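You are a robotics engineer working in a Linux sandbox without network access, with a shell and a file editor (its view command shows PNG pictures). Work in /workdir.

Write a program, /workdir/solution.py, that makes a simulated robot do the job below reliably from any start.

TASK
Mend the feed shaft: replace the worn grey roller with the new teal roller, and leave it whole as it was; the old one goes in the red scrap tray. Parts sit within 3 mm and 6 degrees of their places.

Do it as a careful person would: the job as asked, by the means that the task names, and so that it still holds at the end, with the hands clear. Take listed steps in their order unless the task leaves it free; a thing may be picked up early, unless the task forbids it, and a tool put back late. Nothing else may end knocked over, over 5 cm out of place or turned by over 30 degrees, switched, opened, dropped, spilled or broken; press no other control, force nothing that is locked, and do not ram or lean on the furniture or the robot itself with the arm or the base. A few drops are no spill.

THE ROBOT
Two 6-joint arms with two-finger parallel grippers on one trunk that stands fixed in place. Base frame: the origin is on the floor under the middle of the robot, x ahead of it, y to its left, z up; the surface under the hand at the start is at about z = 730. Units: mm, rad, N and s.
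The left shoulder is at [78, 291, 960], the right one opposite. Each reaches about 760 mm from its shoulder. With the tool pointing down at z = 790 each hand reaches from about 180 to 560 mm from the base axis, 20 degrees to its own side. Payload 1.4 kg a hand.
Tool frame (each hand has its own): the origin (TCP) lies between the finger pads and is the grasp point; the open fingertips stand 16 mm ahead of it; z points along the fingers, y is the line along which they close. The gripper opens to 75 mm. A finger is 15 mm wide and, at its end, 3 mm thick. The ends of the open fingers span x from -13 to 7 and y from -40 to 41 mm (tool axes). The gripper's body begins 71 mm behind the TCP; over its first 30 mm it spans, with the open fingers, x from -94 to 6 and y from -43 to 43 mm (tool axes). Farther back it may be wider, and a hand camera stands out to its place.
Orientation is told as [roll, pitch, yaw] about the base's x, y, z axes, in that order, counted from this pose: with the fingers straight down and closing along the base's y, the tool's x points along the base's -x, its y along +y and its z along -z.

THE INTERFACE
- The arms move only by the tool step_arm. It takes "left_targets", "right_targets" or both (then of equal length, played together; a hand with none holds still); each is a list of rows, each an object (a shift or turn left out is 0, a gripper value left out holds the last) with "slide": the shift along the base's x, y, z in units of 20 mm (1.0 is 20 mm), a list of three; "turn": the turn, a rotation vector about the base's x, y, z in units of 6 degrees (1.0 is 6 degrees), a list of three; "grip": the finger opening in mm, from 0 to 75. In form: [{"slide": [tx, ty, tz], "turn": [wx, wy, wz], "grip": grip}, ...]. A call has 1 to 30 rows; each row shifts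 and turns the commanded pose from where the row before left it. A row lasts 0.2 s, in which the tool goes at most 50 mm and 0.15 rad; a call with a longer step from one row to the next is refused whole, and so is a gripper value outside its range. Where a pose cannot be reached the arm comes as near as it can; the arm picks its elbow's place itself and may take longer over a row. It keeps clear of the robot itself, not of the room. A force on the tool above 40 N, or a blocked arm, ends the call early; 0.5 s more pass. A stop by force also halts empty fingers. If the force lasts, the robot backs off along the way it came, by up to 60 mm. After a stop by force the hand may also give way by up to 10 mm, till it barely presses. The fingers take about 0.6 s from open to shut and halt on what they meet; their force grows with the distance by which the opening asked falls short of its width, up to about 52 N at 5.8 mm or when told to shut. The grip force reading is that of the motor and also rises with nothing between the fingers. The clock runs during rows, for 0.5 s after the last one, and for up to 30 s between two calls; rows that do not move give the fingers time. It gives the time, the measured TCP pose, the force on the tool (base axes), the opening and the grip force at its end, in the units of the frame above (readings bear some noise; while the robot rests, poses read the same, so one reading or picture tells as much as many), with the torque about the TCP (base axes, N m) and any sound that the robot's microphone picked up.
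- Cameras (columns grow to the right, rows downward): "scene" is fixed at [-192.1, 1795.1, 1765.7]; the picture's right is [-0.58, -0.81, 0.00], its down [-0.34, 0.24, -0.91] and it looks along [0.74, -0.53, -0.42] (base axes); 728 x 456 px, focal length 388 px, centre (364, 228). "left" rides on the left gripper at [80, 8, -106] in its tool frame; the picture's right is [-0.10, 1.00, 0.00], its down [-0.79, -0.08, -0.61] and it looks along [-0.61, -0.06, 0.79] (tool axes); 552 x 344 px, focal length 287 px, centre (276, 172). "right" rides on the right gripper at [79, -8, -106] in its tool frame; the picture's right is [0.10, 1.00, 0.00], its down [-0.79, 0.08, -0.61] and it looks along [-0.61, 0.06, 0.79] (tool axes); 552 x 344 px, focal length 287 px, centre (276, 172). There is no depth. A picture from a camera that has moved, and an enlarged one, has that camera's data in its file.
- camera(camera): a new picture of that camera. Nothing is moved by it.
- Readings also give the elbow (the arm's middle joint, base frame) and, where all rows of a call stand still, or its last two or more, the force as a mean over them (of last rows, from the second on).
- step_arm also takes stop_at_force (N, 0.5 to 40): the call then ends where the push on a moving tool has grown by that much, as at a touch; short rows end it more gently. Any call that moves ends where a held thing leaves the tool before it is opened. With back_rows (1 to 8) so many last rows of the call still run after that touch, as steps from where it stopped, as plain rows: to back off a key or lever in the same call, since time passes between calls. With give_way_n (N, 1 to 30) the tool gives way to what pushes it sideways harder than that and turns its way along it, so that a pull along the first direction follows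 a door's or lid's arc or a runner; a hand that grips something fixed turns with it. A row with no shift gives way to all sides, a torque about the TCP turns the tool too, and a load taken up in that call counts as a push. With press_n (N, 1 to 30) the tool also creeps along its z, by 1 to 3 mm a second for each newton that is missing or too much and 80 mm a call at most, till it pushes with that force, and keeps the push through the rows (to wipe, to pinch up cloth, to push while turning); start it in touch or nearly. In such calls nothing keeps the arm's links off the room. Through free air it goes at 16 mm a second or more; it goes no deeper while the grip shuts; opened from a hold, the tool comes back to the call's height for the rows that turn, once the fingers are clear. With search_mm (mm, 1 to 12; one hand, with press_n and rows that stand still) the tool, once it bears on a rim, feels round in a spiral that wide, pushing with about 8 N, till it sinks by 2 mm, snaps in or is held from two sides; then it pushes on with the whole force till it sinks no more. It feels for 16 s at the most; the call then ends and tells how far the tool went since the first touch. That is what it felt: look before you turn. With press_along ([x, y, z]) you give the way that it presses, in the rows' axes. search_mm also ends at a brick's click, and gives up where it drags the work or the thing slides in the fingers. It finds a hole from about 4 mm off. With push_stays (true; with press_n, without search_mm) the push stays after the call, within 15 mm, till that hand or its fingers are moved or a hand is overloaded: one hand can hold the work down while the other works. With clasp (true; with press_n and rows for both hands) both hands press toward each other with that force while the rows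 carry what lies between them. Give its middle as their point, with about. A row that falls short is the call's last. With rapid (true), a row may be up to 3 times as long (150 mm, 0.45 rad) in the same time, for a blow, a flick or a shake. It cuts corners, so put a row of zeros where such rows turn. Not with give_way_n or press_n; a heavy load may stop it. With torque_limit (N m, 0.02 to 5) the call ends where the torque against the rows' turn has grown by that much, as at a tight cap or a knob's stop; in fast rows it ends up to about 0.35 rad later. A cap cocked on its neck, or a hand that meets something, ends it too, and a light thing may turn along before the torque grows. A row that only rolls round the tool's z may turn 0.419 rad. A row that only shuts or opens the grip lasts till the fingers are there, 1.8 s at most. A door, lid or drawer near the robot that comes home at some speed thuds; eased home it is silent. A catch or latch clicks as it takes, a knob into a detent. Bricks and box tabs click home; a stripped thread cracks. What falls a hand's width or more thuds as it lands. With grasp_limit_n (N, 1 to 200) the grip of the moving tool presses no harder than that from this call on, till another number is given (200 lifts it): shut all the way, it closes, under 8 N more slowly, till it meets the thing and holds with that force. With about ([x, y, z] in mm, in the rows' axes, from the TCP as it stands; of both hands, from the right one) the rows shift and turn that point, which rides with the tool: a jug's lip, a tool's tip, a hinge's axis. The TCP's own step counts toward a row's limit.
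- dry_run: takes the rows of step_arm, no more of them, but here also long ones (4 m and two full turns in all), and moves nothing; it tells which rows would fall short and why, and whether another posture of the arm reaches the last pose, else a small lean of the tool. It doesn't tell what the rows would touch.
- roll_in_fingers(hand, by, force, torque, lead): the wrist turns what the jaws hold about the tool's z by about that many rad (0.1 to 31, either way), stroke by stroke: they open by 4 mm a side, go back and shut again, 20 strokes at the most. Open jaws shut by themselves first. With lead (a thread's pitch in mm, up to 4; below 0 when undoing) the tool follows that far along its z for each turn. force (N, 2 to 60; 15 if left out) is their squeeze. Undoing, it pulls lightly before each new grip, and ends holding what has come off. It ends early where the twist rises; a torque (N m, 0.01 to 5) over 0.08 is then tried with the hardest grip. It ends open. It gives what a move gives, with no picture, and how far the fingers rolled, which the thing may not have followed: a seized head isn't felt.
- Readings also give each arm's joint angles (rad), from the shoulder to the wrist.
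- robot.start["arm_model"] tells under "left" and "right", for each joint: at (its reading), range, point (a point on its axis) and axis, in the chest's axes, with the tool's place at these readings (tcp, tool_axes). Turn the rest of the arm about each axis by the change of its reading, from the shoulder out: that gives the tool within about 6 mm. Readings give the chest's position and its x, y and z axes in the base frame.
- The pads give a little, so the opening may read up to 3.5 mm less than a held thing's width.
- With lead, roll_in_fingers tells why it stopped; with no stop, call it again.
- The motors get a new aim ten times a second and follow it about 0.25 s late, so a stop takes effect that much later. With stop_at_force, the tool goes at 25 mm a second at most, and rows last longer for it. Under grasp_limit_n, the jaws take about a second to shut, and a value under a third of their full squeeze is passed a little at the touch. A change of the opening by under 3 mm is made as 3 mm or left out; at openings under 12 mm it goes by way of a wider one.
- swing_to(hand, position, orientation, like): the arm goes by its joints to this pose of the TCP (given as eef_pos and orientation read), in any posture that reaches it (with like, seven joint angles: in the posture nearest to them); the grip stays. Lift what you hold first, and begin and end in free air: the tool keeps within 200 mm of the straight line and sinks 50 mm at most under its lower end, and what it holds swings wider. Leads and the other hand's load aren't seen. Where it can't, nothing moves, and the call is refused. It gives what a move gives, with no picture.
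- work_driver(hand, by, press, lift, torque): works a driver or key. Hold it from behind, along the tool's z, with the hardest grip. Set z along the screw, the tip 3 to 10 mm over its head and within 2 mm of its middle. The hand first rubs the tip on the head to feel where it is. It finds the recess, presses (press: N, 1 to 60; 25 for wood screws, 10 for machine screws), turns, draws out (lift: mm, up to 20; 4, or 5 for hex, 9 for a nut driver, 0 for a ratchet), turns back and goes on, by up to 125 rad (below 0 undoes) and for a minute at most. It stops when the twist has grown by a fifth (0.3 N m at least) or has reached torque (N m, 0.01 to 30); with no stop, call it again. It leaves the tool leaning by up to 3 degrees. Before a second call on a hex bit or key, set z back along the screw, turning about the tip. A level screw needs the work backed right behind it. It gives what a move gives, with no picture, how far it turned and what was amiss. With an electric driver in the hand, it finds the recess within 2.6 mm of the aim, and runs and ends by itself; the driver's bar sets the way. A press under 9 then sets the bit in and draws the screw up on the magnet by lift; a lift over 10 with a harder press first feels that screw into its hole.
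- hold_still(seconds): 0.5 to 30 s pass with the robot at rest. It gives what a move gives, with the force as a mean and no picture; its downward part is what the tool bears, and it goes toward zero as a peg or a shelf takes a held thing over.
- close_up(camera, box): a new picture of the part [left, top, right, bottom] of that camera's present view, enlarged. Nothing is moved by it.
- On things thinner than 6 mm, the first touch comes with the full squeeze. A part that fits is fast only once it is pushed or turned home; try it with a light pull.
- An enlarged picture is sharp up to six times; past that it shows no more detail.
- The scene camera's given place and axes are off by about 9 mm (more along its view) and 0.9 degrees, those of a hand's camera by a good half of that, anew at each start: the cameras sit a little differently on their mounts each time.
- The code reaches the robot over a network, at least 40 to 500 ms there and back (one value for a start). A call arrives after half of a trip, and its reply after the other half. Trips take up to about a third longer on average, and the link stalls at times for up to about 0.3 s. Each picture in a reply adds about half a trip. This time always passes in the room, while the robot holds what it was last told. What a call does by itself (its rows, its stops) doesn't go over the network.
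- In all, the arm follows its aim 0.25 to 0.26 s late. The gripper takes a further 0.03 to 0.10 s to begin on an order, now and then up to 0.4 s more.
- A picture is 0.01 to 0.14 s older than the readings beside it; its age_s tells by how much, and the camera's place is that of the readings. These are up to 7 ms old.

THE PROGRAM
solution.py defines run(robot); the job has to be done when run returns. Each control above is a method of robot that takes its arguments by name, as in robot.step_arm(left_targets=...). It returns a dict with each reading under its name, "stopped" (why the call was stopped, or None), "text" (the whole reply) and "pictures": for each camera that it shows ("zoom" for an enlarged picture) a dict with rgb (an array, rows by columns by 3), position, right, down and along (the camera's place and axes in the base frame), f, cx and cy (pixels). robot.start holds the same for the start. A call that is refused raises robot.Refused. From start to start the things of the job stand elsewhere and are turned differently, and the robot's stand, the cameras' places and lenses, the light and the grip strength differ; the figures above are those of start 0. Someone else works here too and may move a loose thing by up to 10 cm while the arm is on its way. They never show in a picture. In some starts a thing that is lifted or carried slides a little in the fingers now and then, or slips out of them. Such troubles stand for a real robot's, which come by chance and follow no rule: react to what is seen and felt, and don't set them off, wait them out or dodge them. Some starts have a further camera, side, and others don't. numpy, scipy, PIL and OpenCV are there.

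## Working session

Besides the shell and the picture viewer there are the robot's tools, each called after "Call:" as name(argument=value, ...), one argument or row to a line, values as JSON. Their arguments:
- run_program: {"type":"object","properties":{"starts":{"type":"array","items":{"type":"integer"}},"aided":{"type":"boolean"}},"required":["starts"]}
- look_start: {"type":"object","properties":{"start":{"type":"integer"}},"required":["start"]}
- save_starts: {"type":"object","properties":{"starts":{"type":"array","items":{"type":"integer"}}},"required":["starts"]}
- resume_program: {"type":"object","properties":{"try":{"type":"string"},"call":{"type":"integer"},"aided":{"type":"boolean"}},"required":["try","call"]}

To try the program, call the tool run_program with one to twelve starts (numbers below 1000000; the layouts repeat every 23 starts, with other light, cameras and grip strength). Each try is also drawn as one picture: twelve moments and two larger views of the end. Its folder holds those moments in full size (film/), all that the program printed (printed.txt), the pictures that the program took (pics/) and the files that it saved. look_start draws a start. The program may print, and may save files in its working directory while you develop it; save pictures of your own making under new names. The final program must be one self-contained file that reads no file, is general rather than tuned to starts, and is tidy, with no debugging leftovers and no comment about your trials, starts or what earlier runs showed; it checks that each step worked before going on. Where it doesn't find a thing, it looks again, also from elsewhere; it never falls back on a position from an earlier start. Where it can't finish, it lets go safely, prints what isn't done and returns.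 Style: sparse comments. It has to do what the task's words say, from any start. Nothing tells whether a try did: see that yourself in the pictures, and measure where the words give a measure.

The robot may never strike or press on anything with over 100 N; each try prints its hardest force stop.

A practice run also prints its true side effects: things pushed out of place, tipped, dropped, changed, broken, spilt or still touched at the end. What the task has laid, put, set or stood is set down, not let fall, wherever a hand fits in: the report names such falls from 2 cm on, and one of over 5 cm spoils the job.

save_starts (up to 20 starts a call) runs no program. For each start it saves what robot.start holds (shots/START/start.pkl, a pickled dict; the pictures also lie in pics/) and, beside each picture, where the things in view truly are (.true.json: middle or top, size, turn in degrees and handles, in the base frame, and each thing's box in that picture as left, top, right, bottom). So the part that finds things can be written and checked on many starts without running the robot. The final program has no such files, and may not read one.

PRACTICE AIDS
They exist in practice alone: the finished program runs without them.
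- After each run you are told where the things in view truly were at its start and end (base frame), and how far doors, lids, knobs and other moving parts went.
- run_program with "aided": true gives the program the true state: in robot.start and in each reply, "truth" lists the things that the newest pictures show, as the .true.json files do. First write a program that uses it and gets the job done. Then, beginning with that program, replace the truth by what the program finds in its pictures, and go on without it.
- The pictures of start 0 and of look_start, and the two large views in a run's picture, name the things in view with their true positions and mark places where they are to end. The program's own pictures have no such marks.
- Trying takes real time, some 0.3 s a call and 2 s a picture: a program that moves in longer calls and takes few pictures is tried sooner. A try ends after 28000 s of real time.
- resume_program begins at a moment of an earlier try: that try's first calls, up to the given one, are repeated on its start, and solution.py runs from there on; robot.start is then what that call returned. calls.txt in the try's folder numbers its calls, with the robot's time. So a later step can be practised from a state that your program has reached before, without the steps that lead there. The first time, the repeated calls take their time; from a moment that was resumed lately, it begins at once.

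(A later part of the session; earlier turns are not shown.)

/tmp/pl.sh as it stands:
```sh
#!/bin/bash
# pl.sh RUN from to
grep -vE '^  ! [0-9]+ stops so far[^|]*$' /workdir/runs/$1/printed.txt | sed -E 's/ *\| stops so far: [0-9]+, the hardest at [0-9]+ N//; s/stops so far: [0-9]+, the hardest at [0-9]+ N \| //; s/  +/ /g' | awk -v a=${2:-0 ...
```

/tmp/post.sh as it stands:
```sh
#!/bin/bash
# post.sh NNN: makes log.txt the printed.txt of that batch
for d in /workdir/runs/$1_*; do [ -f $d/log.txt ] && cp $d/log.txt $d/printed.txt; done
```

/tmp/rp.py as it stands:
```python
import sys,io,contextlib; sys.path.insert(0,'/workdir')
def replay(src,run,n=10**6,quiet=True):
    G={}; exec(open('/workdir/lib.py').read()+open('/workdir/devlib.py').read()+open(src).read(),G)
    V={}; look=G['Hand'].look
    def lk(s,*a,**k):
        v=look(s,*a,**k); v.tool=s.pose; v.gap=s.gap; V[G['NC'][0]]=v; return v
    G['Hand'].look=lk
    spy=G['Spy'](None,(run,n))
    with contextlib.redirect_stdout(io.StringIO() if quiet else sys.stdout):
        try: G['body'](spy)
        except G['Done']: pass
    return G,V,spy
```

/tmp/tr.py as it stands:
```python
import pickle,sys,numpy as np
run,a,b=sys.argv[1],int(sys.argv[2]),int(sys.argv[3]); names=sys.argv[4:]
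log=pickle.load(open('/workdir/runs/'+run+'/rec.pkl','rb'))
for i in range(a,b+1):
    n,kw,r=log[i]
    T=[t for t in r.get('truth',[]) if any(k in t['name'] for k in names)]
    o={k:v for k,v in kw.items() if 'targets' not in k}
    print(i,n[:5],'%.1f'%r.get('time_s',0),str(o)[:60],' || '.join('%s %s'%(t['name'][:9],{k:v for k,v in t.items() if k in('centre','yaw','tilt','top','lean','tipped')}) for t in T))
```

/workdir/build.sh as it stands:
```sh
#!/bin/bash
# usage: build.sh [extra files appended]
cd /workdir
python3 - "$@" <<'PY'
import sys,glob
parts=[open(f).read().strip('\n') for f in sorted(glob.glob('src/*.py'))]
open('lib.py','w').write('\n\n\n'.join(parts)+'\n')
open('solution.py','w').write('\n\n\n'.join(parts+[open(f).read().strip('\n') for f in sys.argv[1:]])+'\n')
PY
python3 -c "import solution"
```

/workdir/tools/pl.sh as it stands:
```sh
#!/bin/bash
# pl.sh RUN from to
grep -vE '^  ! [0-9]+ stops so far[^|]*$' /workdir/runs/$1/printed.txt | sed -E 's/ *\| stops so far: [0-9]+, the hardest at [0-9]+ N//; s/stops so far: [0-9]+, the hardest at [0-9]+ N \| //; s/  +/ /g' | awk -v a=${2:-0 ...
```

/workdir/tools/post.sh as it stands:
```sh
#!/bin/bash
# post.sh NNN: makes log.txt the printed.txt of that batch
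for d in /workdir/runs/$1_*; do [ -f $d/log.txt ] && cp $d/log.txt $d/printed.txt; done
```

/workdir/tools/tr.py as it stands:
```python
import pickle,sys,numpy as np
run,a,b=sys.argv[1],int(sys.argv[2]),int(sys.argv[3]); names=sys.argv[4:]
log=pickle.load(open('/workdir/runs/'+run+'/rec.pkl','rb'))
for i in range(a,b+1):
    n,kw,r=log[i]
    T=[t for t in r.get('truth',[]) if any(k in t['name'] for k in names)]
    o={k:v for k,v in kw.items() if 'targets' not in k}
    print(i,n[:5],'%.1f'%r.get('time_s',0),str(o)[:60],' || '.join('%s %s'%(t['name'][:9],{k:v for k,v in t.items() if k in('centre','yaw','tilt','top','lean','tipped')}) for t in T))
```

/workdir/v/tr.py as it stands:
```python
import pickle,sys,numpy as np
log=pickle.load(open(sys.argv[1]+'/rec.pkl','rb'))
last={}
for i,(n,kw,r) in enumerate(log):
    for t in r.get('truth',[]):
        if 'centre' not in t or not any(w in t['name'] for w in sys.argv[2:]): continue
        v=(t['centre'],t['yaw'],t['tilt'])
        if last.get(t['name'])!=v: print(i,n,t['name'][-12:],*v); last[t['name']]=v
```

```bash
cd /workdir && head -12 exp.py
./build.sh devlib.py exp.py
```

```text
trace(Job, 'pick', 'set_down', 'take_off', 'scrap', 'put_on', 'press_on_top', 'press_by_sides', 'true_up', 'reach_for', 'push_cap', 'find', 'recover', 'check', enter=True)
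trace(Job, 'see_load', 'sight', 'inspect', 'sight_stand', 'gauge', 'pull_cap', 'hold_stand', 'find_tray', 'seated', 'survey', 'find_stand', 'threaded', 'watch')
trace(Hand, 'touch_down', 'close_on', 'feel_down'); trace(Job, 'ease_on')
MOST[0] = 640
DROPS = {(500, 103): (GEAR, 'set_down'), (480, 20): (NEW, 'put_on'), (466, -89): (CAP, 'put_on'), (465, 207): (FEED, 'set_down'), (513, 86): (WORN, 'scrap')}
DROP = []
_play = Hand.play


def play(s, rows, **k):
    import traceback
    names = [f.name for f in traceback.extract_stack()]
```

```bash
cd /workdir && head -8 exp2.py | cut -c1-150; tail -32 exp2.py | head -6; ./build.sh devlib.py exp2.py; tail -5 solution.py
```

```text
trace(Job, 'pick', 'set_down', 'take_off', 'scrap', 'put_on', 'press_on_top', 'press_by_sides', 'true_up', 'reach_for', 'push_cap', 'find', 'recover',
trace(Job, 'see_load', 'sight', 'inspect', 'sight_stand', 'gauge', 'pull_cap', 'hold_stand', 'find_tray', 'seated', 'survey', 'find_stand', 'threaded'
trace(Hand, 'touch_down', 'close_on', 'feel_down'); trace(Job, 'ease_on')
MOST[0] = 700
NAMES = 'bronze bush', 'new teal roller', 'shaft spacer', 'feed roller', 'drive gear'
SEEN, DONE = {}, set()


MOST[0] = 700
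NAMES = 'bronze bush', 'new teal roller', 'shaft spacer', 'feed roller', 'drive gear'
SEEN, DONE = {}, set()


def tr(c):
def body(c):
    c.work(); c.finish(); say('undone', list(c.left_undone()), 'setbacks', c.setbacks)


run = recorded(body)
```

Call:
run_program(
  starts=[45,68,160,206,92,95,82,84,88,89,94,101],
  aided=true,
)

```text
start 45: the program ran to its end; ended at 1086 s after 488 calls; force stops 0; side effects: none; picture: runs/056_start45/film.png
truly, at the start (base frame, mm): feed shaft stand middle [409.0, 12.0, 792.0], turned 12.0 degrees; new teal roller middle [679.0, -191.0, 745.0], turned -128.0 degrees; shaft spacer middle [409.0, 12.0, 798.0], turned 12.0 degrees; feed roller middle [409.0, 12.0, 819.0], turned 12.0 degrees; drive gear middle [409.0, 12.0, 839.0], turned 12.0 degrees; retaining cap middle [409.0, 12.0, 854.0], turned 12.0 degrees; worn grey roller middle [408.0, 15.0, 775.0], turned 12.0 degrees; scrap top [278.0, 164.0, 734.0], turned -44.0 degrees; red scrap tray middle [278.0, 164.0, 746.0], turned -44.0 degrees; feed shaft leaflet middle [631.0, 200.0, 863.0], turned -50.0 degrees; roller board middle [594.0, -89.0, 734.0], turned -38.0 degrees
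truly, at the end (base frame, mm): feed shaft stand middle [409.0, 12.0, 792.0], turned 13.0 degrees; bronze bush middle [409.0, 12.0, 755.0], turned 30.0 degrees; new teal roller middle [409.0, 16.0, 775.0], turned -169.0 degrees; shaft spacer middle [409.0, 12.0, 798.0], turned 25.0 degrees; feed roller middle [409.0, 12.0, 819.0], turned 15.0 degrees; drive gear middle [409.0, 13.0, 839.0], turned 20.0 degrees; retaining cap middle [409.0, 12.0, 854.0], turned 11.0 degrees; worn grey roller middle [278.0, 172.0, 749.0], turned -3.0 degrees; scrap top [279.0, 162.0, 734.0], turned -44.0 degrees; red scrap tray middle [279.0, 162.0, 746.0], turned -44.0 degrees; feed shaft leaflet middle [631.0, 200.0, 863.0], turned -50.0 degrees
Setback: the new teal roller isn't where it was
Setback: the right hand didn't get where it should
[488] undone [] setbacks 2

start 68: the program ran to its end; ended at 979 s after 579 calls; force stops 1, the hardest at 40 N; side effects: none; picture: runs/056_start68/film.png
truly, at the start (base frame, mm): feed shaft stand middle [409.0, 12.0, 792.0], turned 12.0 degrees; new teal roller middle [679.0, -191.0, 745.0], turned -128.0 degrees; shaft spacer middle [409.0, 12.0, 798.0], turned 12.0 degrees; feed roller middle [409.0, 12.0, 819.0], turned 12.0 degrees; drive gear middle [409.0, 12.0, 839.0], turned 12.0 degrees; retaining cap middle [409.0, 12.0, 854.0], turned 12.0 degrees; worn grey roller middle [408.0, 15.0, 775.0], turned 12.0 degrees; scrap top [278.0, 164.0, 734.0], turned -44.0 degrees; red scrap tray middle [278.0, 164.0, 746.0], turned -44.0 degrees; feed shaft leaflet middle [631.0, 200.0, 863.0], turned -50.0 degrees; roller board middle [594.0, -89.0, 734.0], turned -38.0 degrees
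truly, at the end (base frame, mm): feed shaft stand middle [411.0, 12.0, 792.0], turned 12.0 degrees; bronze bush middle [410.0, 12.0, 755.0], turned 25.0 degrees; new teal roller middle [409.0, 15.0, 775.0], turned 11.0 degrees; shaft spacer middle [410.0, 12.0, 798.0], turned 21.0 degrees; feed roller middle [410.0, 12.0, 819.0], turned 25.0 degrees; drive gear middle [410.0, 12.0, 839.0], turned 10.0 degrees; retaining cap middle [411.0, 12.0, 854.0], turned 4.0 degrees; worn grey roller middle [277.0, 174.0, 749.0], turned -3.0 degrees; scrap top [279.0, 162.0, 734.0], turned -44.0 degrees; red scrap tray middle [279.0, 162.0, 746.0], turned -44.0 degrees; school goods board middle [375.0, 375.0, 569.0], turned -45.0 degrees; feed shaft leaflet middle [631.0, 200.0, 863.0], turned -50.0 degrees
Setback: the gear doesn't go onto the shaft
[579] undone [] setbacks 1

start 160: the program ran to its end; ended at 752 s after 459 calls; force stops 0; side effects: none; picture: runs/056_start160/film.png
truly, at the start (base frame, mm): feed shaft stand middle [409.0, 12.0, 792.0], turned 12.0 degrees; new teal roller middle [679.0, -191.0, 745.0], turned -128.0 degrees; shaft spacer middle [409.0, 12.0, 798.0], turned 12.0 degrees; feed roller middle [409.0, 12.0, 819.0], turned 12.0 degrees; drive gear middle [409.0, 12.0, 839.0], turned 12.0 degrees; retaining cap middle [409.0, 12.0, 854.0], turned 12.0 degrees; worn grey roller middle [408.0, 15.0, 775.0], turned 12.0 degrees; scrap top [278.0, 164.0, 734.0], turned -44.0 degrees; red scrap tray middle [278.0, 164.0, 746.0], turned -44.0 degrees; feed shaft leaflet middle [631.0, 200.0, 863.0], turned -50.0 degrees; roller board middle [594.0, -89.0, 734.0], turned -38.0 degrees
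truly, at the end (base frame, mm): feed shaft stand middle [409.0, 12.0, 792.0], turned 12.0 degrees; bronze bush middle [409.0, 11.0, 755.0], turned 12.0 degrees; new teal roller middle [408.0, 15.0, 775.0], turned 12.0 degrees; shaft spacer middle [409.0, 12.0, 798.0], turned 20.0 degrees; feed roller middle [409.0, 12.0, 819.0], turned 16.0 degrees; drive gear middle [409.0, 12.0, 839.0], turned 12.0 degrees; retaining cap middle [409.0, 12.0, 854.0], turned 14.0 degrees; worn grey roller middle [277.0, 173.0, 749.0], turned -3.0 degrees; scrap top [279.0, 162.0, 734.0], turned -44.0 degrees; red scrap tray middle [279.0, 162.0, 746.0], turned -44.0 degrees; clay bar middle [311.0, 375.0, 583.0], turned -45.0 degrees; school goods board middle [375.0, 375.0, 569.0], turned -45.0 degrees; feed shaft leaflet middle [631.0, 200.0, 863.0], turned -50.0 degrees
[459] undone [] setbacks 0

start 206: the program ran to its end; ended at 861 s after 443 calls; force stops 0; side effects: none; picture: runs/056_start206/film.png
truly, at the start (base frame, mm): feed shaft stand middle [409.0, 12.0, 792.0], turned 12.0 degrees; new teal roller middle [679.0, -191.0, 745.0], turned -128.0 degrees; shaft spacer middle [409.0, 12.0, 798.0], turned 12.0 degrees; feed roller middle [409.0, 12.0, 819.0], turned 12.0 degrees; drive gear middle [409.0, 12.0, 839.0], turned 12.0 degrees; retaining cap middle [409.0, 12.0, 854.0], turned 12.0 degrees; worn grey roller middle [408.0, 15.0, 775.0], turned 12.0 degrees; scrap top [278.0, 164.0, 734.0], turned -44.0 degrees; red scrap tray middle [278.0, 164.0, 746.0], turned -44.0 degrees; feed shaft leaflet middle [631.0, 200.0, 863.0], turned -50.0 degrees; roller board middle [594.0, -89.0, 734.0], turned -38.0 degrees
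truly, at the end (base frame, mm): feed shaft stand middle [409.0, 13.0, 792.0], turned 13.0 degrees; bronze bush middle [409.0, 12.0, 755.0], turned 26.0 degrees; new teal roller middle [409.0, 16.0, 775.0], turned 9.0 degrees; shaft spacer middle [409.0, 13.0, 798.0], turned 14.0 degrees; feed roller middle [409.0, 13.0, 819.0], turned 13.0 degrees; drive gear middle [409.0, 12.0, 839.0], turned 9.0 degrees; retaining cap middle [409.0, 13.0, 854.0], turned 18.0 degrees; worn grey roller middle [278.0, 172.0, 749.0], turned -3.0 degrees; scrap top [279.0, 163.0, 734.0], turned -44.0 degrees; red scrap tray middle [279.0, 163.0, 746.0], turned -44.0 degrees; feed shaft leaflet middle [631.0, 200.0, 863.0], turned -50.0 degrees
[443] undone [] setbacks 0

start 92: the program ran to its end; ended at 688 s after 405 calls; force stops 0; side effects: none; picture: runs/056_start92/film.png
truly, at the start (base frame, mm): feed shaft stand middle [500.0, 103.0, 792.0], turned -129.0 degrees; new teal roller middle [428.0, -133.0, 754.0], turned -110.0 degrees; shaft spacer middle [500.0, 103.0, 798.0], turned -129.0 degrees; feed roller middle [500.0, 103.0, 819.0], turned -129.0 degrees; drive gear middle [500.0, 103.0, 839.0], turned -129.0 degrees; retaining cap middle [500.0, 103.0, 854.0], turned -129.0 degrees; worn grey roller middle [503.0, 101.0, 775.0], turned -129.0 degrees; scrap top [490.0, 319.0, 734.0], turned -73.0 degrees; red scrap tray middle [490.0, 319.0, 746.0], turned -73.0 degrees; roller board middle [407.0, -167.0, 734.0], turned -85.0 degrees; feed shaft leaflet middle [722.0, 88.0, 863.0], turned -94.0 degrees
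truly, at the end (base frame, mm): feed shaft stand middle [500.0, 105.0, 792.0], turned -126.0 degrees; bronze bush middle [500.0, 105.0, 755.0], turned -126.0 degrees; new teal roller middle [503.0, 102.0, 775.0], turned -128.0 degrees; shaft spacer middle [500.0, 105.0, 798.0], turned -133.0 degrees; feed roller middle [500.0, 105.0, 819.0], turned -126.0 degrees; drive gear middle [500.0, 105.0, 839.0], turned -126.0 degrees; retaining cap middle [500.0, 105.0, 854.0], turned -127.0 degrees; worn grey roller middle [492.0, 321.0, 749.0], turned -87.0 degrees; scrap top [491.0, 319.0, 734.0], turned -73.0 degrees; red scrap tray middle [491.0, 319.0, 746.0], turned -73.0 degrees; roller board middle [407.0, -167.0, 734.0], turned -85.0 degrees
[405] undone [] setbacks 0

start 95: the program ran to its end; ended at 717 s after 410 calls; force stops 0; side effects: none; picture: runs/056_start95/film.png
truly, at the start (base frame, mm): feed shaft stand middle [466.0, -89.0, 792.0], turned -143.0 degrees; new teal roller middle [435.0, -288.0, 754.0], turned -26.0 degrees; feed roller middle [466.0, -89.0, 819.0], turned -143.0 degrees; drive gear middle [466.0, -89.0, 839.0], turned -143.0 degrees; retaining cap middle [466.0, -89.0, 854.0], turned -143.0 degrees; worn grey roller middle [468.0, -92.0, 775.0], turned -143.0 degrees; scrap top [541.0, 163.0, 734.0], turned -92.0 degrees; roller board middle [465.0, -308.0, 734.0], turned -84.0 degrees; red scrap tray middle [541.0, 163.0, 746.0], turned -92.0 degrees
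truly, at the end (base frame, mm): feed shaft stand middle [466.0, -89.0, 792.0], turned -143.0 degrees; bronze bush middle [466.0, -90.0, 755.0], turned -138.0 degrees; new teal roller middle [468.0, -92.0, 775.0], turned -146.0 degrees; shaft spacer middle [466.0, -89.0, 798.0], turned -146.0 degrees; feed roller middle [466.0, -89.0, 819.0], turned -146.0 degrees; drive gear middle [465.0, -89.0, 839.0], turned -147.0 degrees; retaining cap middle [466.0, -89.0, 854.0], turned -142.0 degrees; worn grey roller middle [543.0, 163.0, 749.0], turned -106.0 degrees; scrap top [542.0, 163.0, 734.0], turned -92.0 degrees; roller board middle [465.0, -308.0, 734.0], turned -84.0 degrees; red scrap tray middle [542.0, 163.0, 746.0], turned -92.0 degrees
Setback: the gear isn't on its seat
[410] undone [] setbacks 1

start 82: the program ran to its end; ended at 780 s after 407 calls; force stops 0; side effects: none; picture: runs/056_start82/film.png
truly, at the start (base frame, mm): feed shaft stand middle [440.0, 51.0, 792.0], turned -12.0 degrees; new teal roller middle [624.0, -154.0, 754.0], turned -153.0 degrees; shaft spacer middle [440.0, 51.0, 798.0], turned -12.0 degrees; feed roller middle [440.0, 51.0, 819.0], turned -12.0 degrees; drive gear middle [440.0, 51.0, 839.0], turned -12.0 degrees; retaining cap middle [440.0, 51.0, 854.0], turned -12.0 degrees; worn grey roller middle [441.0, 55.0, 775.0], turned -12.0 degrees; scrap top [285.0, 161.0, 734.0], turned -50.0 degrees; red scrap tray middle [285.0, 161.0, 746.0], turned -50.0 degrees; feed shaft leaflet middle [702.0, 141.0, 863.0], turned -46.0 degrees; roller board middle [601.0, -194.0, 734.0], turned -48.0 degrees
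truly, at the end (base frame, mm): feed shaft stand middle [440.0, 52.0, 792.0], turned -11.0 degrees; bronze bush middle [440.0, 52.0, 755.0], turned -17.0 degrees; new teal roller middle [441.0, 56.0, 775.0], turned -15.0 degrees; shaft spacer middle [440.0, 52.0, 798.0], turned -10.0 degrees; feed roller middle [440.0, 52.0, 819.0], turned -9.0 degrees; drive gear middle [440.0, 52.0, 839.0], turned -3.0 degrees; retaining cap middle [440.0, 52.0, 854.0], turned -11.0 degrees; worn grey roller middle [293.0, 170.0, 749.0], turned -70.0 degrees; scrap top [286.0, 160.0, 734.0], turned -50.0 degrees; red scrap tray middle [286.0, 160.0, 746.0], turned -50.0 degrees; roller board middle [601.0, -194.0, 734.0], turned -48.0 degrees
[407] undone [] setbacks 0

start 84: the program ran to its end; ended at 717 s after 410 calls; force stops 0; side effects: none; picture: runs/056_start84/film.png
truly, at the start (base frame, mm): feed shaft stand middle [470.0, 191.0, 792.0], turned -55.0 degrees; new teal roller middle [450.0, -90.0, 754.0], turned 39.0 degrees; shaft spacer middle [470.0, 191.0, 798.0], turned -55.0 degrees; feed roller middle [470.0, 191.0, 819.0], turned -55.0 degrees; drive gear middle [470.0, 191.0, 839.0], turned -55.0 degrees; retaining cap middle [470.0, 191.0, 854.0], turned -55.0 degrees; worn grey roller middle [473.0, 193.0, 775.0], turned -55.0 degrees; scrap top [521.0, 351.0, 734.0], turned -72.0 degrees; red scrap tray middle [521.0, 351.0, 746.0], turned -72.0 degrees; roller board middle [502.0, -15.0, 734.0], turned -82.0 degrees
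truly, at the end (base frame, mm): feed shaft stand middle [470.0, 193.0, 792.0], turned -55.0 degrees; new teal roller middle [473.0, 195.0, 775.0], turned -54.0 degrees; shaft spacer middle [470.0, 193.0, 798.0], turned -52.0 degrees; feed roller middle [471.0, 193.0, 819.0], turned -51.0 degrees; drive gear middle [471.0, 193.0, 839.0], turned -58.0 degrees; retaining cap middle [470.0, 193.0, 854.0], turned -57.0 degrees; worn grey roller middle [519.0, 355.0, 749.0], turned 6.0 degrees; scrap top [522.0, 351.0, 734.0], turned -72.0 degrees; red scrap tray middle [522.0, 351.0, 746.0], turned -72.0 degrees
[410] undone [] setbacks 0

start 88: the program ran to its end; ended at 614 s after 386 calls; force stops 0; side effects: none; picture: runs/056_start88/film.png
truly, at the start (base frame, mm): feed shaft stand middle [478.0, 106.0, 792.0], turned -153.0 degrees; new teal roller middle [494.0, -103.0, 754.0], turned -151.0 degrees; shaft spacer middle [478.0, 106.0, 798.0], turned -153.0 degrees; feed roller middle [478.0, 106.0, 819.0], turned -153.0 degrees; drive gear middle [478.0, 106.0, 839.0], turned -153.0 degrees; retaining cap middle [478.0, 106.0, 854.0], turned -153.0 degrees; worn grey roller middle [480.0, 103.0, 775.0], turned -153.0 degrees; scrap top [579.0, 323.0, 734.0], turned -67.0 degrees; roller board middle [533.0, -147.0, 734.0], turned -102.0 degrees; red scrap tray middle [579.0, 323.0, 746.0], turned -67.0 degrees
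truly, at the end (base frame, mm): feed shaft stand middle [479.0, 107.0, 792.0], turned -153.0 degrees; bronze bush middle [479.0, 107.0, 755.0], turned -153.0 degrees; new teal roller middle [481.0, 103.0, 775.0], turned -155.0 degrees; shaft spacer middle [479.0, 107.0, 798.0], turned -146.0 degrees; feed roller middle [479.0, 107.0, 819.0], turned -137.0 degrees; drive gear middle [479.0, 107.0, 839.0], turned -159.0 degrees; retaining cap middle [479.0, 107.0, 854.0], turned -151.0 degrees; worn grey roller middle [580.0, 323.0, 749.0], turned -107.0 degrees; scrap top [580.0, 323.0, 734.0], turned -67.0 degrees; red scrap tray middle [580.0, 323.0, 746.0], turned -67.0 degrees; roller board middle [534.0, -147.0, 734.0], turned -102.0 degrees
[386] undone [] setbacks 0

start 89: the program ran to its end; ended at 765 s after 403 calls; force stops 0; side effects: none; picture: runs/056_start89/film.png
truly, at the start (base frame, mm): feed shaft stand middle [436.0, 214.0, 792.0], turned -95.0 degrees; new teal roller middle [545.0, -151.0, 754.0], turned -41.0 degrees; shaft spacer middle [436.0, 214.0, 798.0], turned -95.0 degrees; feed roller middle [436.0, 214.0, 819.0], turned -95.0 degrees; drive gear middle [436.0, 214.0, 839.0], turned -95.0 degrees; retaining cap middle [436.0, 214.0, 854.0], turned -95.0 degrees; worn grey roller middle [440.0, 214.0, 775.0], turned -95.0 degrees; scrap top [412.0, 361.0, 734.0], turned -86.0 degrees; red scrap tray middle [412.0, 361.0, 746.0], turned -86.0 degrees; roller board middle [460.0, -125.0, 734.0], turned -78.0 degrees
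truly, at the end (base frame, mm): feed shaft stand middle [436.0, 214.0, 792.0], turned -95.0 degrees; new teal roller middle [440.0, 213.0, 775.0], turned -98.0 degrees; shaft spacer middle [436.0, 214.0, 798.0], turned -100.0 degrees; feed roller middle [436.0, 214.0, 819.0], turned -100.0 degrees; drive gear middle [436.0, 214.0, 839.0], turned -97.0 degrees; retaining cap middle [436.0, 214.0, 854.0], turned -94.0 degrees; worn grey roller middle [414.0, 362.0, 749.0], turned -67.0 degrees; scrap top [413.0, 361.0, 734.0], turned -87.0 degrees; red scrap tray middle [413.0, 361.0, 746.0], turned -87.0 degrees; roller board middle [460.0, -125.0, 734.0], turned -78.0 degrees
[403] undone [] setbacks 0

start 94: the program ran to its end; ended at 764 s after 488 calls; force stops 0; side effects: none; picture: runs/056_start94/film.png
truly, at the start (base frame, mm): feed shaft stand middle [419.0, -61.0, 792.0], turned -51.0 degrees; new teal roller middle [602.0, -52.0, 754.0], turned 120.0 degrees; shaft spacer middle [419.0, -61.0, 798.0], turned -51.0 degrees; feed roller middle [419.0, -61.0, 819.0], turned -51.0 degrees; drive gear middle [419.0, -61.0, 839.0], turned -51.0 degrees; retaining cap middle [419.0, -61.0, 854.0], turned -51.0 degrees; worn grey roller middle [422.0, -58.0, 775.0], turned -51.0 degrees; scrap top [302.0, 103.0, 734.0], turned -43.0 degrees; red scrap tray middle [302.0, 103.0, 746.0], turned -43.0 degrees; roller board middle [614.0, -139.0, 734.0], turned -32.0 degrees
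truly, at the end (base frame, mm): feed shaft stand middle [419.0, -59.0, 792.0], turned -49.0 degrees; bronze bush middle [419.0, -59.0, 755.0], turned -50.0 degrees; new teal roller middle [422.0, -57.0, 775.0], turned -53.0 degrees; shaft spacer middle [419.0, -59.0, 798.0], turned -48.0 degrees; feed roller middle [419.0, -59.0, 819.0], turned -58.0 degrees; drive gear middle [419.0, -59.0, 839.0], turned -47.0 degrees; retaining cap middle [419.0, -59.0, 854.0], turned -34.0 degrees; worn grey roller middle [302.0, 106.0, 749.0], turned -57.0 degrees; scrap top [303.0, 102.0, 734.0], turned -43.0 degrees; red scrap tray middle [303.0, 102.0, 746.0], turned -43.0 degrees; clay bar middle [311.0, 304.0, 583.0], turned -45.0 degrees; school goods board middle [375.0, 304.0, 569.0], turned -45.0 degrees
Setback: the fingers missed the cap
Setback: the cap is out of reach
[488] undone [] setbacks 2

start 101: the program ran to its end; ended at 805 s after 394 calls; force stops 0; side effects: none; picture: runs/056_start101/film.png
truly, at the start (base frame, mm): feed shaft stand middle [442.0, 64.0, 792.0], turned -77.0 degrees; new teal roller middle [645.0, -123.0, 754.0], turned 156.0 degrees; shaft spacer middle [442.0, 64.0, 798.0], turned -77.0 degrees; feed roller middle [442.0, 64.0, 819.0], turned -77.0 degrees; drive gear middle [442.0, 64.0, 839.0], turned -77.0 degrees; retaining cap middle [442.0, 64.0, 854.0], turned -77.0 degrees; worn grey roller middle [446.0, 65.0, 775.0], turned -77.0 degrees; scrap top [304.0, 193.0, 734.0], turned -33.0 degrees; red scrap tray middle [304.0, 193.0, 746.0], turned -33.0 degrees
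truly, at the end (base frame, mm): feed shaft stand middle [444.0, 66.0, 792.0], turned -77.0 degrees; bronze bush middle [443.0, 66.0, 755.0], turned -82.0 degrees; new teal roller middle [447.0, 67.0, 775.0], turned -78.0 degrees; shaft spacer middle [444.0, 66.0, 798.0], turned -83.0 degrees; feed roller middle [444.0, 66.0, 819.0], turned -73.0 degrees; drive gear middle [444.0, 66.0, 839.0], turned -76.0 degrees; retaining cap middle [444.0, 66.0, 854.0], turned -79.0 degrees; worn grey roller middle [310.0, 200.0, 749.0], turned -69.0 degrees; scrap top [305.0, 191.0, 734.0], turned -33.0 degrees; red scrap tray middle [305.0, 191.0, 746.0], turned -33.0 degrees
truly, parts that move: teal kit box lid turns from 90 (shut) to 0 (open) degrees: -0 at the start, -0 to -0 on the way, -0 at the end
[394] undone [] setbacks 0
```

```bash
cd /workdir && /tmp/post.sh 056; python3 /tmp/yt.py 056_start{45,68,160,206,92,95,82,84,88,89,94,101} | sed -E 's/\|(off|R-|spacer|feed|put_on)[a-zA-Z_-]* //g'; grep -h "R turned\|R trued" runs/056_start{45,68,160,206,92,95,82,84,88,89,94,101}/printed.txt | paste - - - - | cut -c1-250
```

```text
056_start45 0S+0 0g+0 0w+0 |teal 272t+178 345t+171 362t+179 |gear |cap |push_cap 426g+5 |check 445t+177 446t+160 446g-12 465t+179 465g+8
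056_start68 0S+0 0g+0 0w+0 125w-2 181w+0 |teal 217t-1 286t-18 303t+0 |gear |gear |cap |push_cap |check 539t-17 539g-18 555g-16 556t+0 556g-1
056_start160 0S+0 0g+0 0w+0 228t-2 298t+16 317t+4 334t+0 |gear |cap |push_cap |check 421t+9 421g+9 436t+0 436g+0
056_start206 0S+0 0g+0 0w+0 183w+2 220t+0 289t+18 306t+6 323t+2 |gear |cap |push_cap |check 405t-15 405g-16 420t+1 420g-1 421t-3 421g-3
056_start92 0S+0 0g+0 0w+0 64S+2 64g+2 64w+2 |teal 193t+1 263t-16 280t+1 |gear |cap |push_cap |check 364t+3 364g+4 365t+20 365g+22 382t+1 382g+2
056_start95 0S+0 0g+0 0w+0 |teal 196t-1 262t+2 263t+19 280t-2 |gear |cap |push_cap |check 371g-6 372t-10 372g-13 387t-3 387g-5
056_start82 0S+0 0g+0 0w+0 189t+0 246t-7 259t-1 260t-10 275t-1 |gear 309g-2 |cap |push_cap |check 366t-3 366g+0 367t-21 367g-13 383t-23 383g-4 384t-3 384g+13 385g+9
056_start84 0S+0 0g+0 0w+0 |teal 200t+1 272t+3 273t+20 288t+4 |gear 317g+2 |cap |push_cap |check 375t+2 376S+2 376t+10 376g+9 377g+4 388t+7 388g+0 389S+0 389t+1 389g-6 390g-3
056_start88 0S+0 0g+0 0w+0 |teal 180t-3 251t+6 266t-1 |gear 299g-2 |cap |push_cap |check 350t+16 350g+13 365t-3 365g-6
056_start89 0S+0 0g+0 0w+0 |teal 192t-1 263t+7 280t-1 |gear 315g-2 |cap |push_cap |check 363t-10 363g-10 380t-2 380g-2
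056_start94 0S+0 0g+0 0w+0 61S+2 61g+2 61w+2 82g+4 209t-1 277t+1 278t+10 295t+3 |gear 325g+1 |cap |cap |push_cap |check 436t+1 437t-8 437g-7 438g-10 451t-13 451g-1 452t-4 452g+7 453g+1 466t-6 467t-2 467g+6 468g+4
056_start101 0S+0 0g+0 0w+0 66S+2 66g+2 66w+2 120w-3 185t+3 255t-7 274t+1 |gear |cap |push_cap |check 356t+8 356g+10 357g+1 370t+5 371S+0 371t-1 371g-5 372g+1
[347] R turned by -9 ([-7, 170, 3, -8, 26], 13.0)	[369] R trued ([-1, 177, 9, -1, 26], 13.0)	[448] R turned by -18 ([-2, 159, -9, -19, -13], 13.0)	[472] R trued ([17, 178, 12, 2, 7], 13.0)
[288] R turned by -18 ([-9, -18, -9, -5, 82], 12.0)	[310] R trued ([9, 0, 10, 14, 82], 12.0)	[437] R trued ([9, 0, 10, 14, 80], 12.0)	[541] R turned by -18 ([1, -16, -6, -2, -17], 12.0)
[563] R trued ([1, -1, 9, 13, -2], 12.0)	[300] R turned by 18 ([16, 16, 24, 18, 27], 12.0)	[341] R trued ([1, 0, 8, 2, 27], 12.0)	[423] R turned by 9 ([9, 8, 16, 12, 8], 12.0)
[443] R trued ([0, 0, 8, 4, 0], 12.0)	[291] R turned by 18 ([19, 17, 20, 19, 26], 13.0)	[330] R trued ([14, 1, 5, 4, 26], 13.0)	[407] R turned by -18 ([0, -16, -12, -13, -17], 13.0)
[427] R trued ([13, -4, 1, 0, -4], 13.0)	[265] R turned by -18 ([-16, -19, -25, -19, -4], -126.0)	[287] R trued ([1, -2, -8, -2, -4], -126.0)	[367] R turned by 18 ([18, 17, 12, 18, 18], -126.0)
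[389] R trued ([0, -2, -7, 0, 0], -126.0)	[265] R turned by 18 ([16, 19, 19, 19, 8], -143.0)	[287] R trued ([-1, -2, -2, -2, 8], -143.0)	[374] R turned by -9 ([-2, -10, -12, -12, -13], -143.0)
[394] R trued ([-2, -3, -3, -3, -4], -143.0)	[262] R turned by -9 ([-8, -9, -8, -6, 1], -12.0)	[282] R trued ([-2, 0, 1, 1, 1], -12.0)	[369] R turned by -18 ([-21, -21, -19, -17, -15], -11.0)
[391] R trued ([-6, -4, 1, 2, 8], -11.0)	[275] R turned by 18 ([14, 19, 21, 20, 7], -54.0)	[294] R trued ([8, 3, 5, 4, 7], -54.0)	[378] R turned by 9 ([12, 7, 9, 9, 2], -53.0)
[395] R trued ([5, 1, 3, 4, -3], -55.0)	[253] R turned by 9 ([7, 7, 18, 27, 11], -153.0)	[272] R trued ([2, -1, 11, 19, 11], -153.0)	[352] R turned by 18 ([15, 16, 26, 35, 13], -153.0)
[371] R trued ([0, -2, 7, 16, -6], -153.0)	[265] R turned by 9 ([9, 8, 5, 7, -2], -95.0)	[287] R trued ([-2, -2, -5, -3, -2], -95.0)	[365] R turned by -9 ([-2, -10, -13, -13, -10], -95.0)
[387] R trued ([4, -3, -5, -5, -2], -95.0)	[280] R turned by 9 ([10, 9, 13, 3, 16], -49.0)	[301] R trued ([1, 1, 4, -4, 16], -49.0)	[439] R turned by -9 ([-8, -10, -6, -17, -11], -50.0)
[473] R trued ([-1, -4, 1, -9, 2], -49.0)	[257] R turned by -9 ([-7, -9, -16, -8, -15], -75.0)	[281] R trued ([-6, -1, -8, 1, -15], -75.0)	[358] R turned by 9 ([1, 6, -1, 9, -1], -75.0)
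[378] R trued ([-5, -1, -6, 4, 1], -77.0)			
```

```bash
cd /workdir && /tmp/pl.sh 056_start45 28 125 | grep -v "see_load\|touch_down\|close_on"; echo; grep -n Setback runs/056_start{68,95,94}/printed.txt
```

```text
[28] survey <[409.3 17.1 730. ] tilt [0. 0.] yaw -76> [278.37 167.45 734. ] 5 q [0.9 0.88 0.89]
[28] find teal
[32] inspect True <[ 675.4 -194.5 738.7] tilt [31.4 33.8] z0.59 yaw -46> q [0.37 0.63 0.37]
[32] take_off cap
[32] reach_for cap
[36] sight_stand q [0.84 0.82 0.75] F [-0. -0. 3.] gap 36.9
[42] hold_stand <[387.6 -3.2 759.3] tilt [34.8 31.5] z-0.57 yaw -48> q [] F [-1. -0. 12.] gap 0.0
[43] sight_stand q [0.85 0.86 0.66] F [-0. 1. 1.] gap 36.9
 ! 53 heard: pop 
[53] pull_cap q [] F [ 3. -2. -1.] gap 15.9
[58] set_down L <[425.5 116.2 730. ] tilt [ 0. -0.] yaw -57>
 ! 62 stopped in row 9 ( []
[65] sight True <[427.1 115.8 731.5] tilt [-0. 0.] yaw -57> q [0.97] F [-1. -0. -2.] gap 35.9
[65] take_off gear
[65] reach_for gear
[68] sight_stand q [0.86 0.85 0.88] F [ 1. -0. 1.] gap 53.8
[74] set_down L <[354.6 87.7 730. ] tilt [-0. 0.] yaw -50>
 ! 78 stopped in row 10 []
[81] sight True <[354.7 86.9 729.8] tilt [-0. -0.] yaw -50> q [0.82] F [-0. -0. -1.] gap 51.7
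[81] take_off feed
[81] reach_for feed
[84] sight_stand q [0.85] F [-2. 2. 0.] gap 43.7
[94] set_down L <[411.4 170.3 730. ] tilt [0. 0.] yaw -50>
 ! 98 stopped in row 8 ( []
[101] sight True <[410. 171.1 730.4] tilt [ 0. -0.1] yaw -50> q [0.97] F [ 0. -1. -2.] gap 42.9
[101] take_off spacer
[101] reach_for spacer
[104] sight_stand q [0.85] F [-0. -1. 3.] gap 34.8
[112] set_down L <[314.9 44.6 730. ] tilt [ 0. -0.] yaw -85>
 ! 116 stopped in row 9 ( []
[119] sight True <[315.7 42.7 730.7] tilt [0. 0.] yaw -85> q [0.94] F [ 1. 0. -2.] gap 33.5
[121] find_tray [276.54 170.13 734. ] q [] F [-0. -0. -1.] gap 33.5
[121] take_off grey
[121] reach_for grey
[124] sight_stand q [0.84] F [0. 0. 2.] gap 55.6

runs/056_start68/printed.txt:204:Setback: the gear doesn't go onto the shaft
runs/056_start95/printed.txt:145:Setback: the gear isn't on its seat
runs/056_start94/printed.txt:160:Setback: the fingers missed the cap
runs/056_start94/printed.txt:166:Setback: the cap is out of reach
```

```bash
cd /workdir && /tmp/pl.sh 056_start45 140 260 | grep -v "see_load\|touch_down\|close_on"; python3 /tmp/tr.py 056_start45 20 260 teal | awk '{print $1,$(NF-7),$(NF-6),$(NF-5),$(NF-4),$(NF-3),$(NF-2),$(NF-1),$NF}' | uniq -f1 | head -40; python3 rp.py runs/056_start45 32:b c2
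```

```text
[141] find_tray [276.72 168.08 734. ] q [] F [0. 1. 1.] gap 54.9
[141] pick R teal G(yaw -267 pitch 106)
[145] sight False None q [0.32] F [ 1. -1. 1.] gap 48.9
Setback: the new teal roller isn't where it was
[145] recover
[155] seated False q [0.16 0.92 0.52]
[155] find_stand <[409.6 19.7 731.6] tilt [0.2 0. ] yaw -77> [276.72 168.08 734. ] 0 q [0.16 0.92 0.52]
[155] find teal
[160] inspect True <[ 696.2 -189.4 747.1] tilt [-45.9 34.3] z-0.00 yaw 143> q [0.29 0.55 0.32]
[160] pick R teal G(yaw -179 pitch 90)
[163] sight True <[ 701.1 -181.5 748.9] tilt [-46.2 33.9] z-0.00 yaw 144> q [0.76] F [-6. -1. 1.] gap 49.9
[169] set_down R <[574.5 -60.6 754.7] tilt [-41.5 39.5] z0.00 yaw 163>
 ! 170 right hand out of reach, approached as far as the arm can: row 18 (row 18: the arm can't take that pose from this posture; short by 5.0 mm and 0.035 rad) 
 ! 171 right hand out of reach, approached as far as the arm can: row 8 (row 8: the arm can't take that pose from this posture; short by 6.0 mm and 0.017 rad) 
Setback: the right hand didn't get where it should
[171] recover
[173] threaded False q [] F [-2. -1. -0.] gap 29.6
[180] find_stand <[409.7 20.5 731.5] tilt [ 0.2 -0. ] yaw -77> [276.72 168.08 734. ] 0 q [0.98 0.95]
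[180] set_down R <[556.2 -77. 750.2] tilt [-25. 51.5] z0.00 yaw 111>
 ! 185 stopped in row 2 ( []
 ! 186 stopped in row 2 ( []
 ! 187 stopped in row 4 ( []
[189] find teal
[197] inspect True <[526.9 -94.9 757.9] tilt [-26.8 50.6] z0.00 yaw -74> q [0.67 0.72 0.69]
[197] pick L teal G(yaw 12 pitch 54)
[201] sight True <[529.1 -95. 760.6] tilt [-24.4 51.8] z0.00 yaw -76> q [0.66] F [-2. 1. 2.] gap 55.9
[207] set_down L <[ 433.7 -116.7 748. ] tilt [-38.2 42.7] z0.00 yaw -60>
 ! 211 stopped in row 4 ( []
 ! 212 stopped in row 6 ( []
[214] find teal
[219] inspect True <[ 428.5 -118.7 749.4] tilt [-38.5 42.5] z-0.00 yaw -48> q [0.34 0.61 0.37]
[219] pick R teal G(yaw -0 pitch 54)
[222] sight True <[ 430.7 -117.3 749.4] tilt [-38.4 42.6] z-0.00 yaw -48> q [0.52] F [-1. 0. 2.] gap 55.6
[228] set_down R <[386.3 -66.6 736.3] tilt [-17.9 11.9] yaw -34>
 ! 232 stopped in row 2 ( []
 ! 233 stopped in row 7 ( []
 ! 234 stopped in row 6 ( []
[236] find teal
[240] inspect True <[387.7 -71.7 732.4] tilt [0. 0.] yaw -46> q [0.36 0.33 0.32]
[240] pick R teal G(yaw 90 pitch 36)
[243] sight True <[390.3 -67.8 729.2] tilt [0.1 0.1] yaw -46> q [0.65] F [ 0. -0. 1.] gap 47.8
[249] put_on R
[253] sight_stand q [0.95] F [-0. 0. 1.] gap 74.9
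[253] watch True q [0.95] F [-0. 0. 1.] gap 74.9
[258] gauge <[ 1. -6.2 129.3] tilt [-0.3 0.3] yaw -0> q [0.97 0.96 0.74] F [-0. 1. 2.] gap 27.6
20 {'centre': [679.0, -191.0, 745.0], 'yaw': -128.0, 'tilt': 90}
167 {'centre': [679.0, -190.0, 746.0], 'yaw': -128.0, 'tilt': 89}
168 {'centre': [678.0, -191.0, 779.0], 'yaw': -128.0, 'tilt': 90}
170 {'centre': [566.0, -57.0, 884.0], 'yaw': 171.0, 'tilt': 80}
171 {'centre': [565.0, -56.0, 973.0], 'yaw': -176.0, 'tilt': 77}
172 {'centre': [563.0, -57.0, 965.0], 'yaw': -177.0, 'tilt': 78}
173 {'centre': [563.0, -56.0, 965.0], 'yaw': -177.0, 'tilt': 78}
174 {'centre': [562.0, -57.0, 958.0], 'yaw': -178.0, 'tilt': 78}
175 {'centre': [254.0, -345.0, 953.0], 'yaw': 4.0, 'tilt': 90}
181 {'centre': [254.0, -345.0, 953.0], 'yaw': 3.0, 'tilt': 90}
182 {'centre': [541.0, -76.0, 782.0], 'yaw': -157.0, 'tilt': 90}
184 {'centre': [540.0, -76.0, 758.0], 'yaw': -157.0, 'tilt': 90}
185 {'centre': [540.0, -76.0, 756.0], 'yaw': -157.0, 'tilt': 90}
186 {'centre': [541.0, -76.0, 757.0], 'yaw': -157.0, 'tilt': 90}
187 {'centre': [540.0, -76.0, 756.0], 'yaw': -156.0, 'tilt': 90}
188 {'centre': [515.0, -88.0, 754.0], 'yaw': -155.0, 'tilt': 90}
189 {'centre': [519.0, -86.0, 753.0], 'yaw': -155.0, 'tilt': 90}
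205 {'centre': [519.0, -87.0, 753.0], 'yaw': -156.0, 'tilt': 90}
206 {'centre': [518.0, -86.0, 788.0], 'yaw': -156.0, 'tilt': 90}
208 {'centre': [416.0, -109.0, 774.0], 'yaw': -139.0, 'tilt': 90}
209 {'centre': [415.0, -109.0, 774.0], 'yaw': -139.0, 'tilt': 90}
210 {'centre': [415.0, -108.0, 753.0], 'yaw': -140.0, 'tilt': 90}
211 {'centre': [417.0, -109.0, 749.0], 'yaw': -139.0, 'tilt': 90}
212 {'centre': [418.0, -110.0, 744.0], 'yaw': -139.0, 'tilt': 90}
213 {'centre': [418.0, -109.0, 744.0], 'yaw': -139.0, 'tilt': 90}
226 {'centre': [419.0, -109.0, 744.0], 'yaw': -139.0, 'tilt': 90}
227 {'centre': [417.0, -110.0, 780.0], 'yaw': -139.0, 'tilt': 90}
229 {'centre': [380.0, -68.0, 780.0], 'yaw': -133.0, 'tilt': 157}
230 {'centre': [380.0, -68.0, 779.0], 'yaw': -133.0, 'tilt': 157}
231 {'centre': [381.0, -67.0, 760.0], 'yaw': -134.0, 'tilt': 157}
232 {'centre': [380.0, -68.0, 757.0], 'yaw': -134.0, 'tilt': 157}
233 {'centre': [379.0, -67.0, 748.0], 'yaw': -134.0, 'tilt': 157}
234 {'centre': [380.0, -67.0, 748.0], 'yaw': -135.0, 'tilt': 158}
235 {'centre': [385.0, -71.0, 745.0], 'yaw': -137.0, 'tilt': 180}
248 {'centre': [384.0, -72.0, 782.0], 'yaw': -137.0, 'tilt': 180}
250 {'centre': [406.0, 19.0, 898.0], 'yaw': -170.0, 'tilt': 180}
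252 {'centre': [405.0, 19.0, 897.0], 'yaw': -170.0, 'tilt': 180}
254 {'centre': [404.0, 15.0, 879.0], 'yaw': -170.0, 'tilt': 179}
255 {'centre': [404.0, 15.0, 878.0], 'yaw': -170.0, 'tilt': 179}
256 {'centre': [402.0, 14.0, 874.0], 'yaw': -170.0, 'tilt': 179}
32 [ 669.2 -173.8  754.2] tilt [ 40.2 -40.2] z0.12 yaw 88 q 0.71 share 1.00
```

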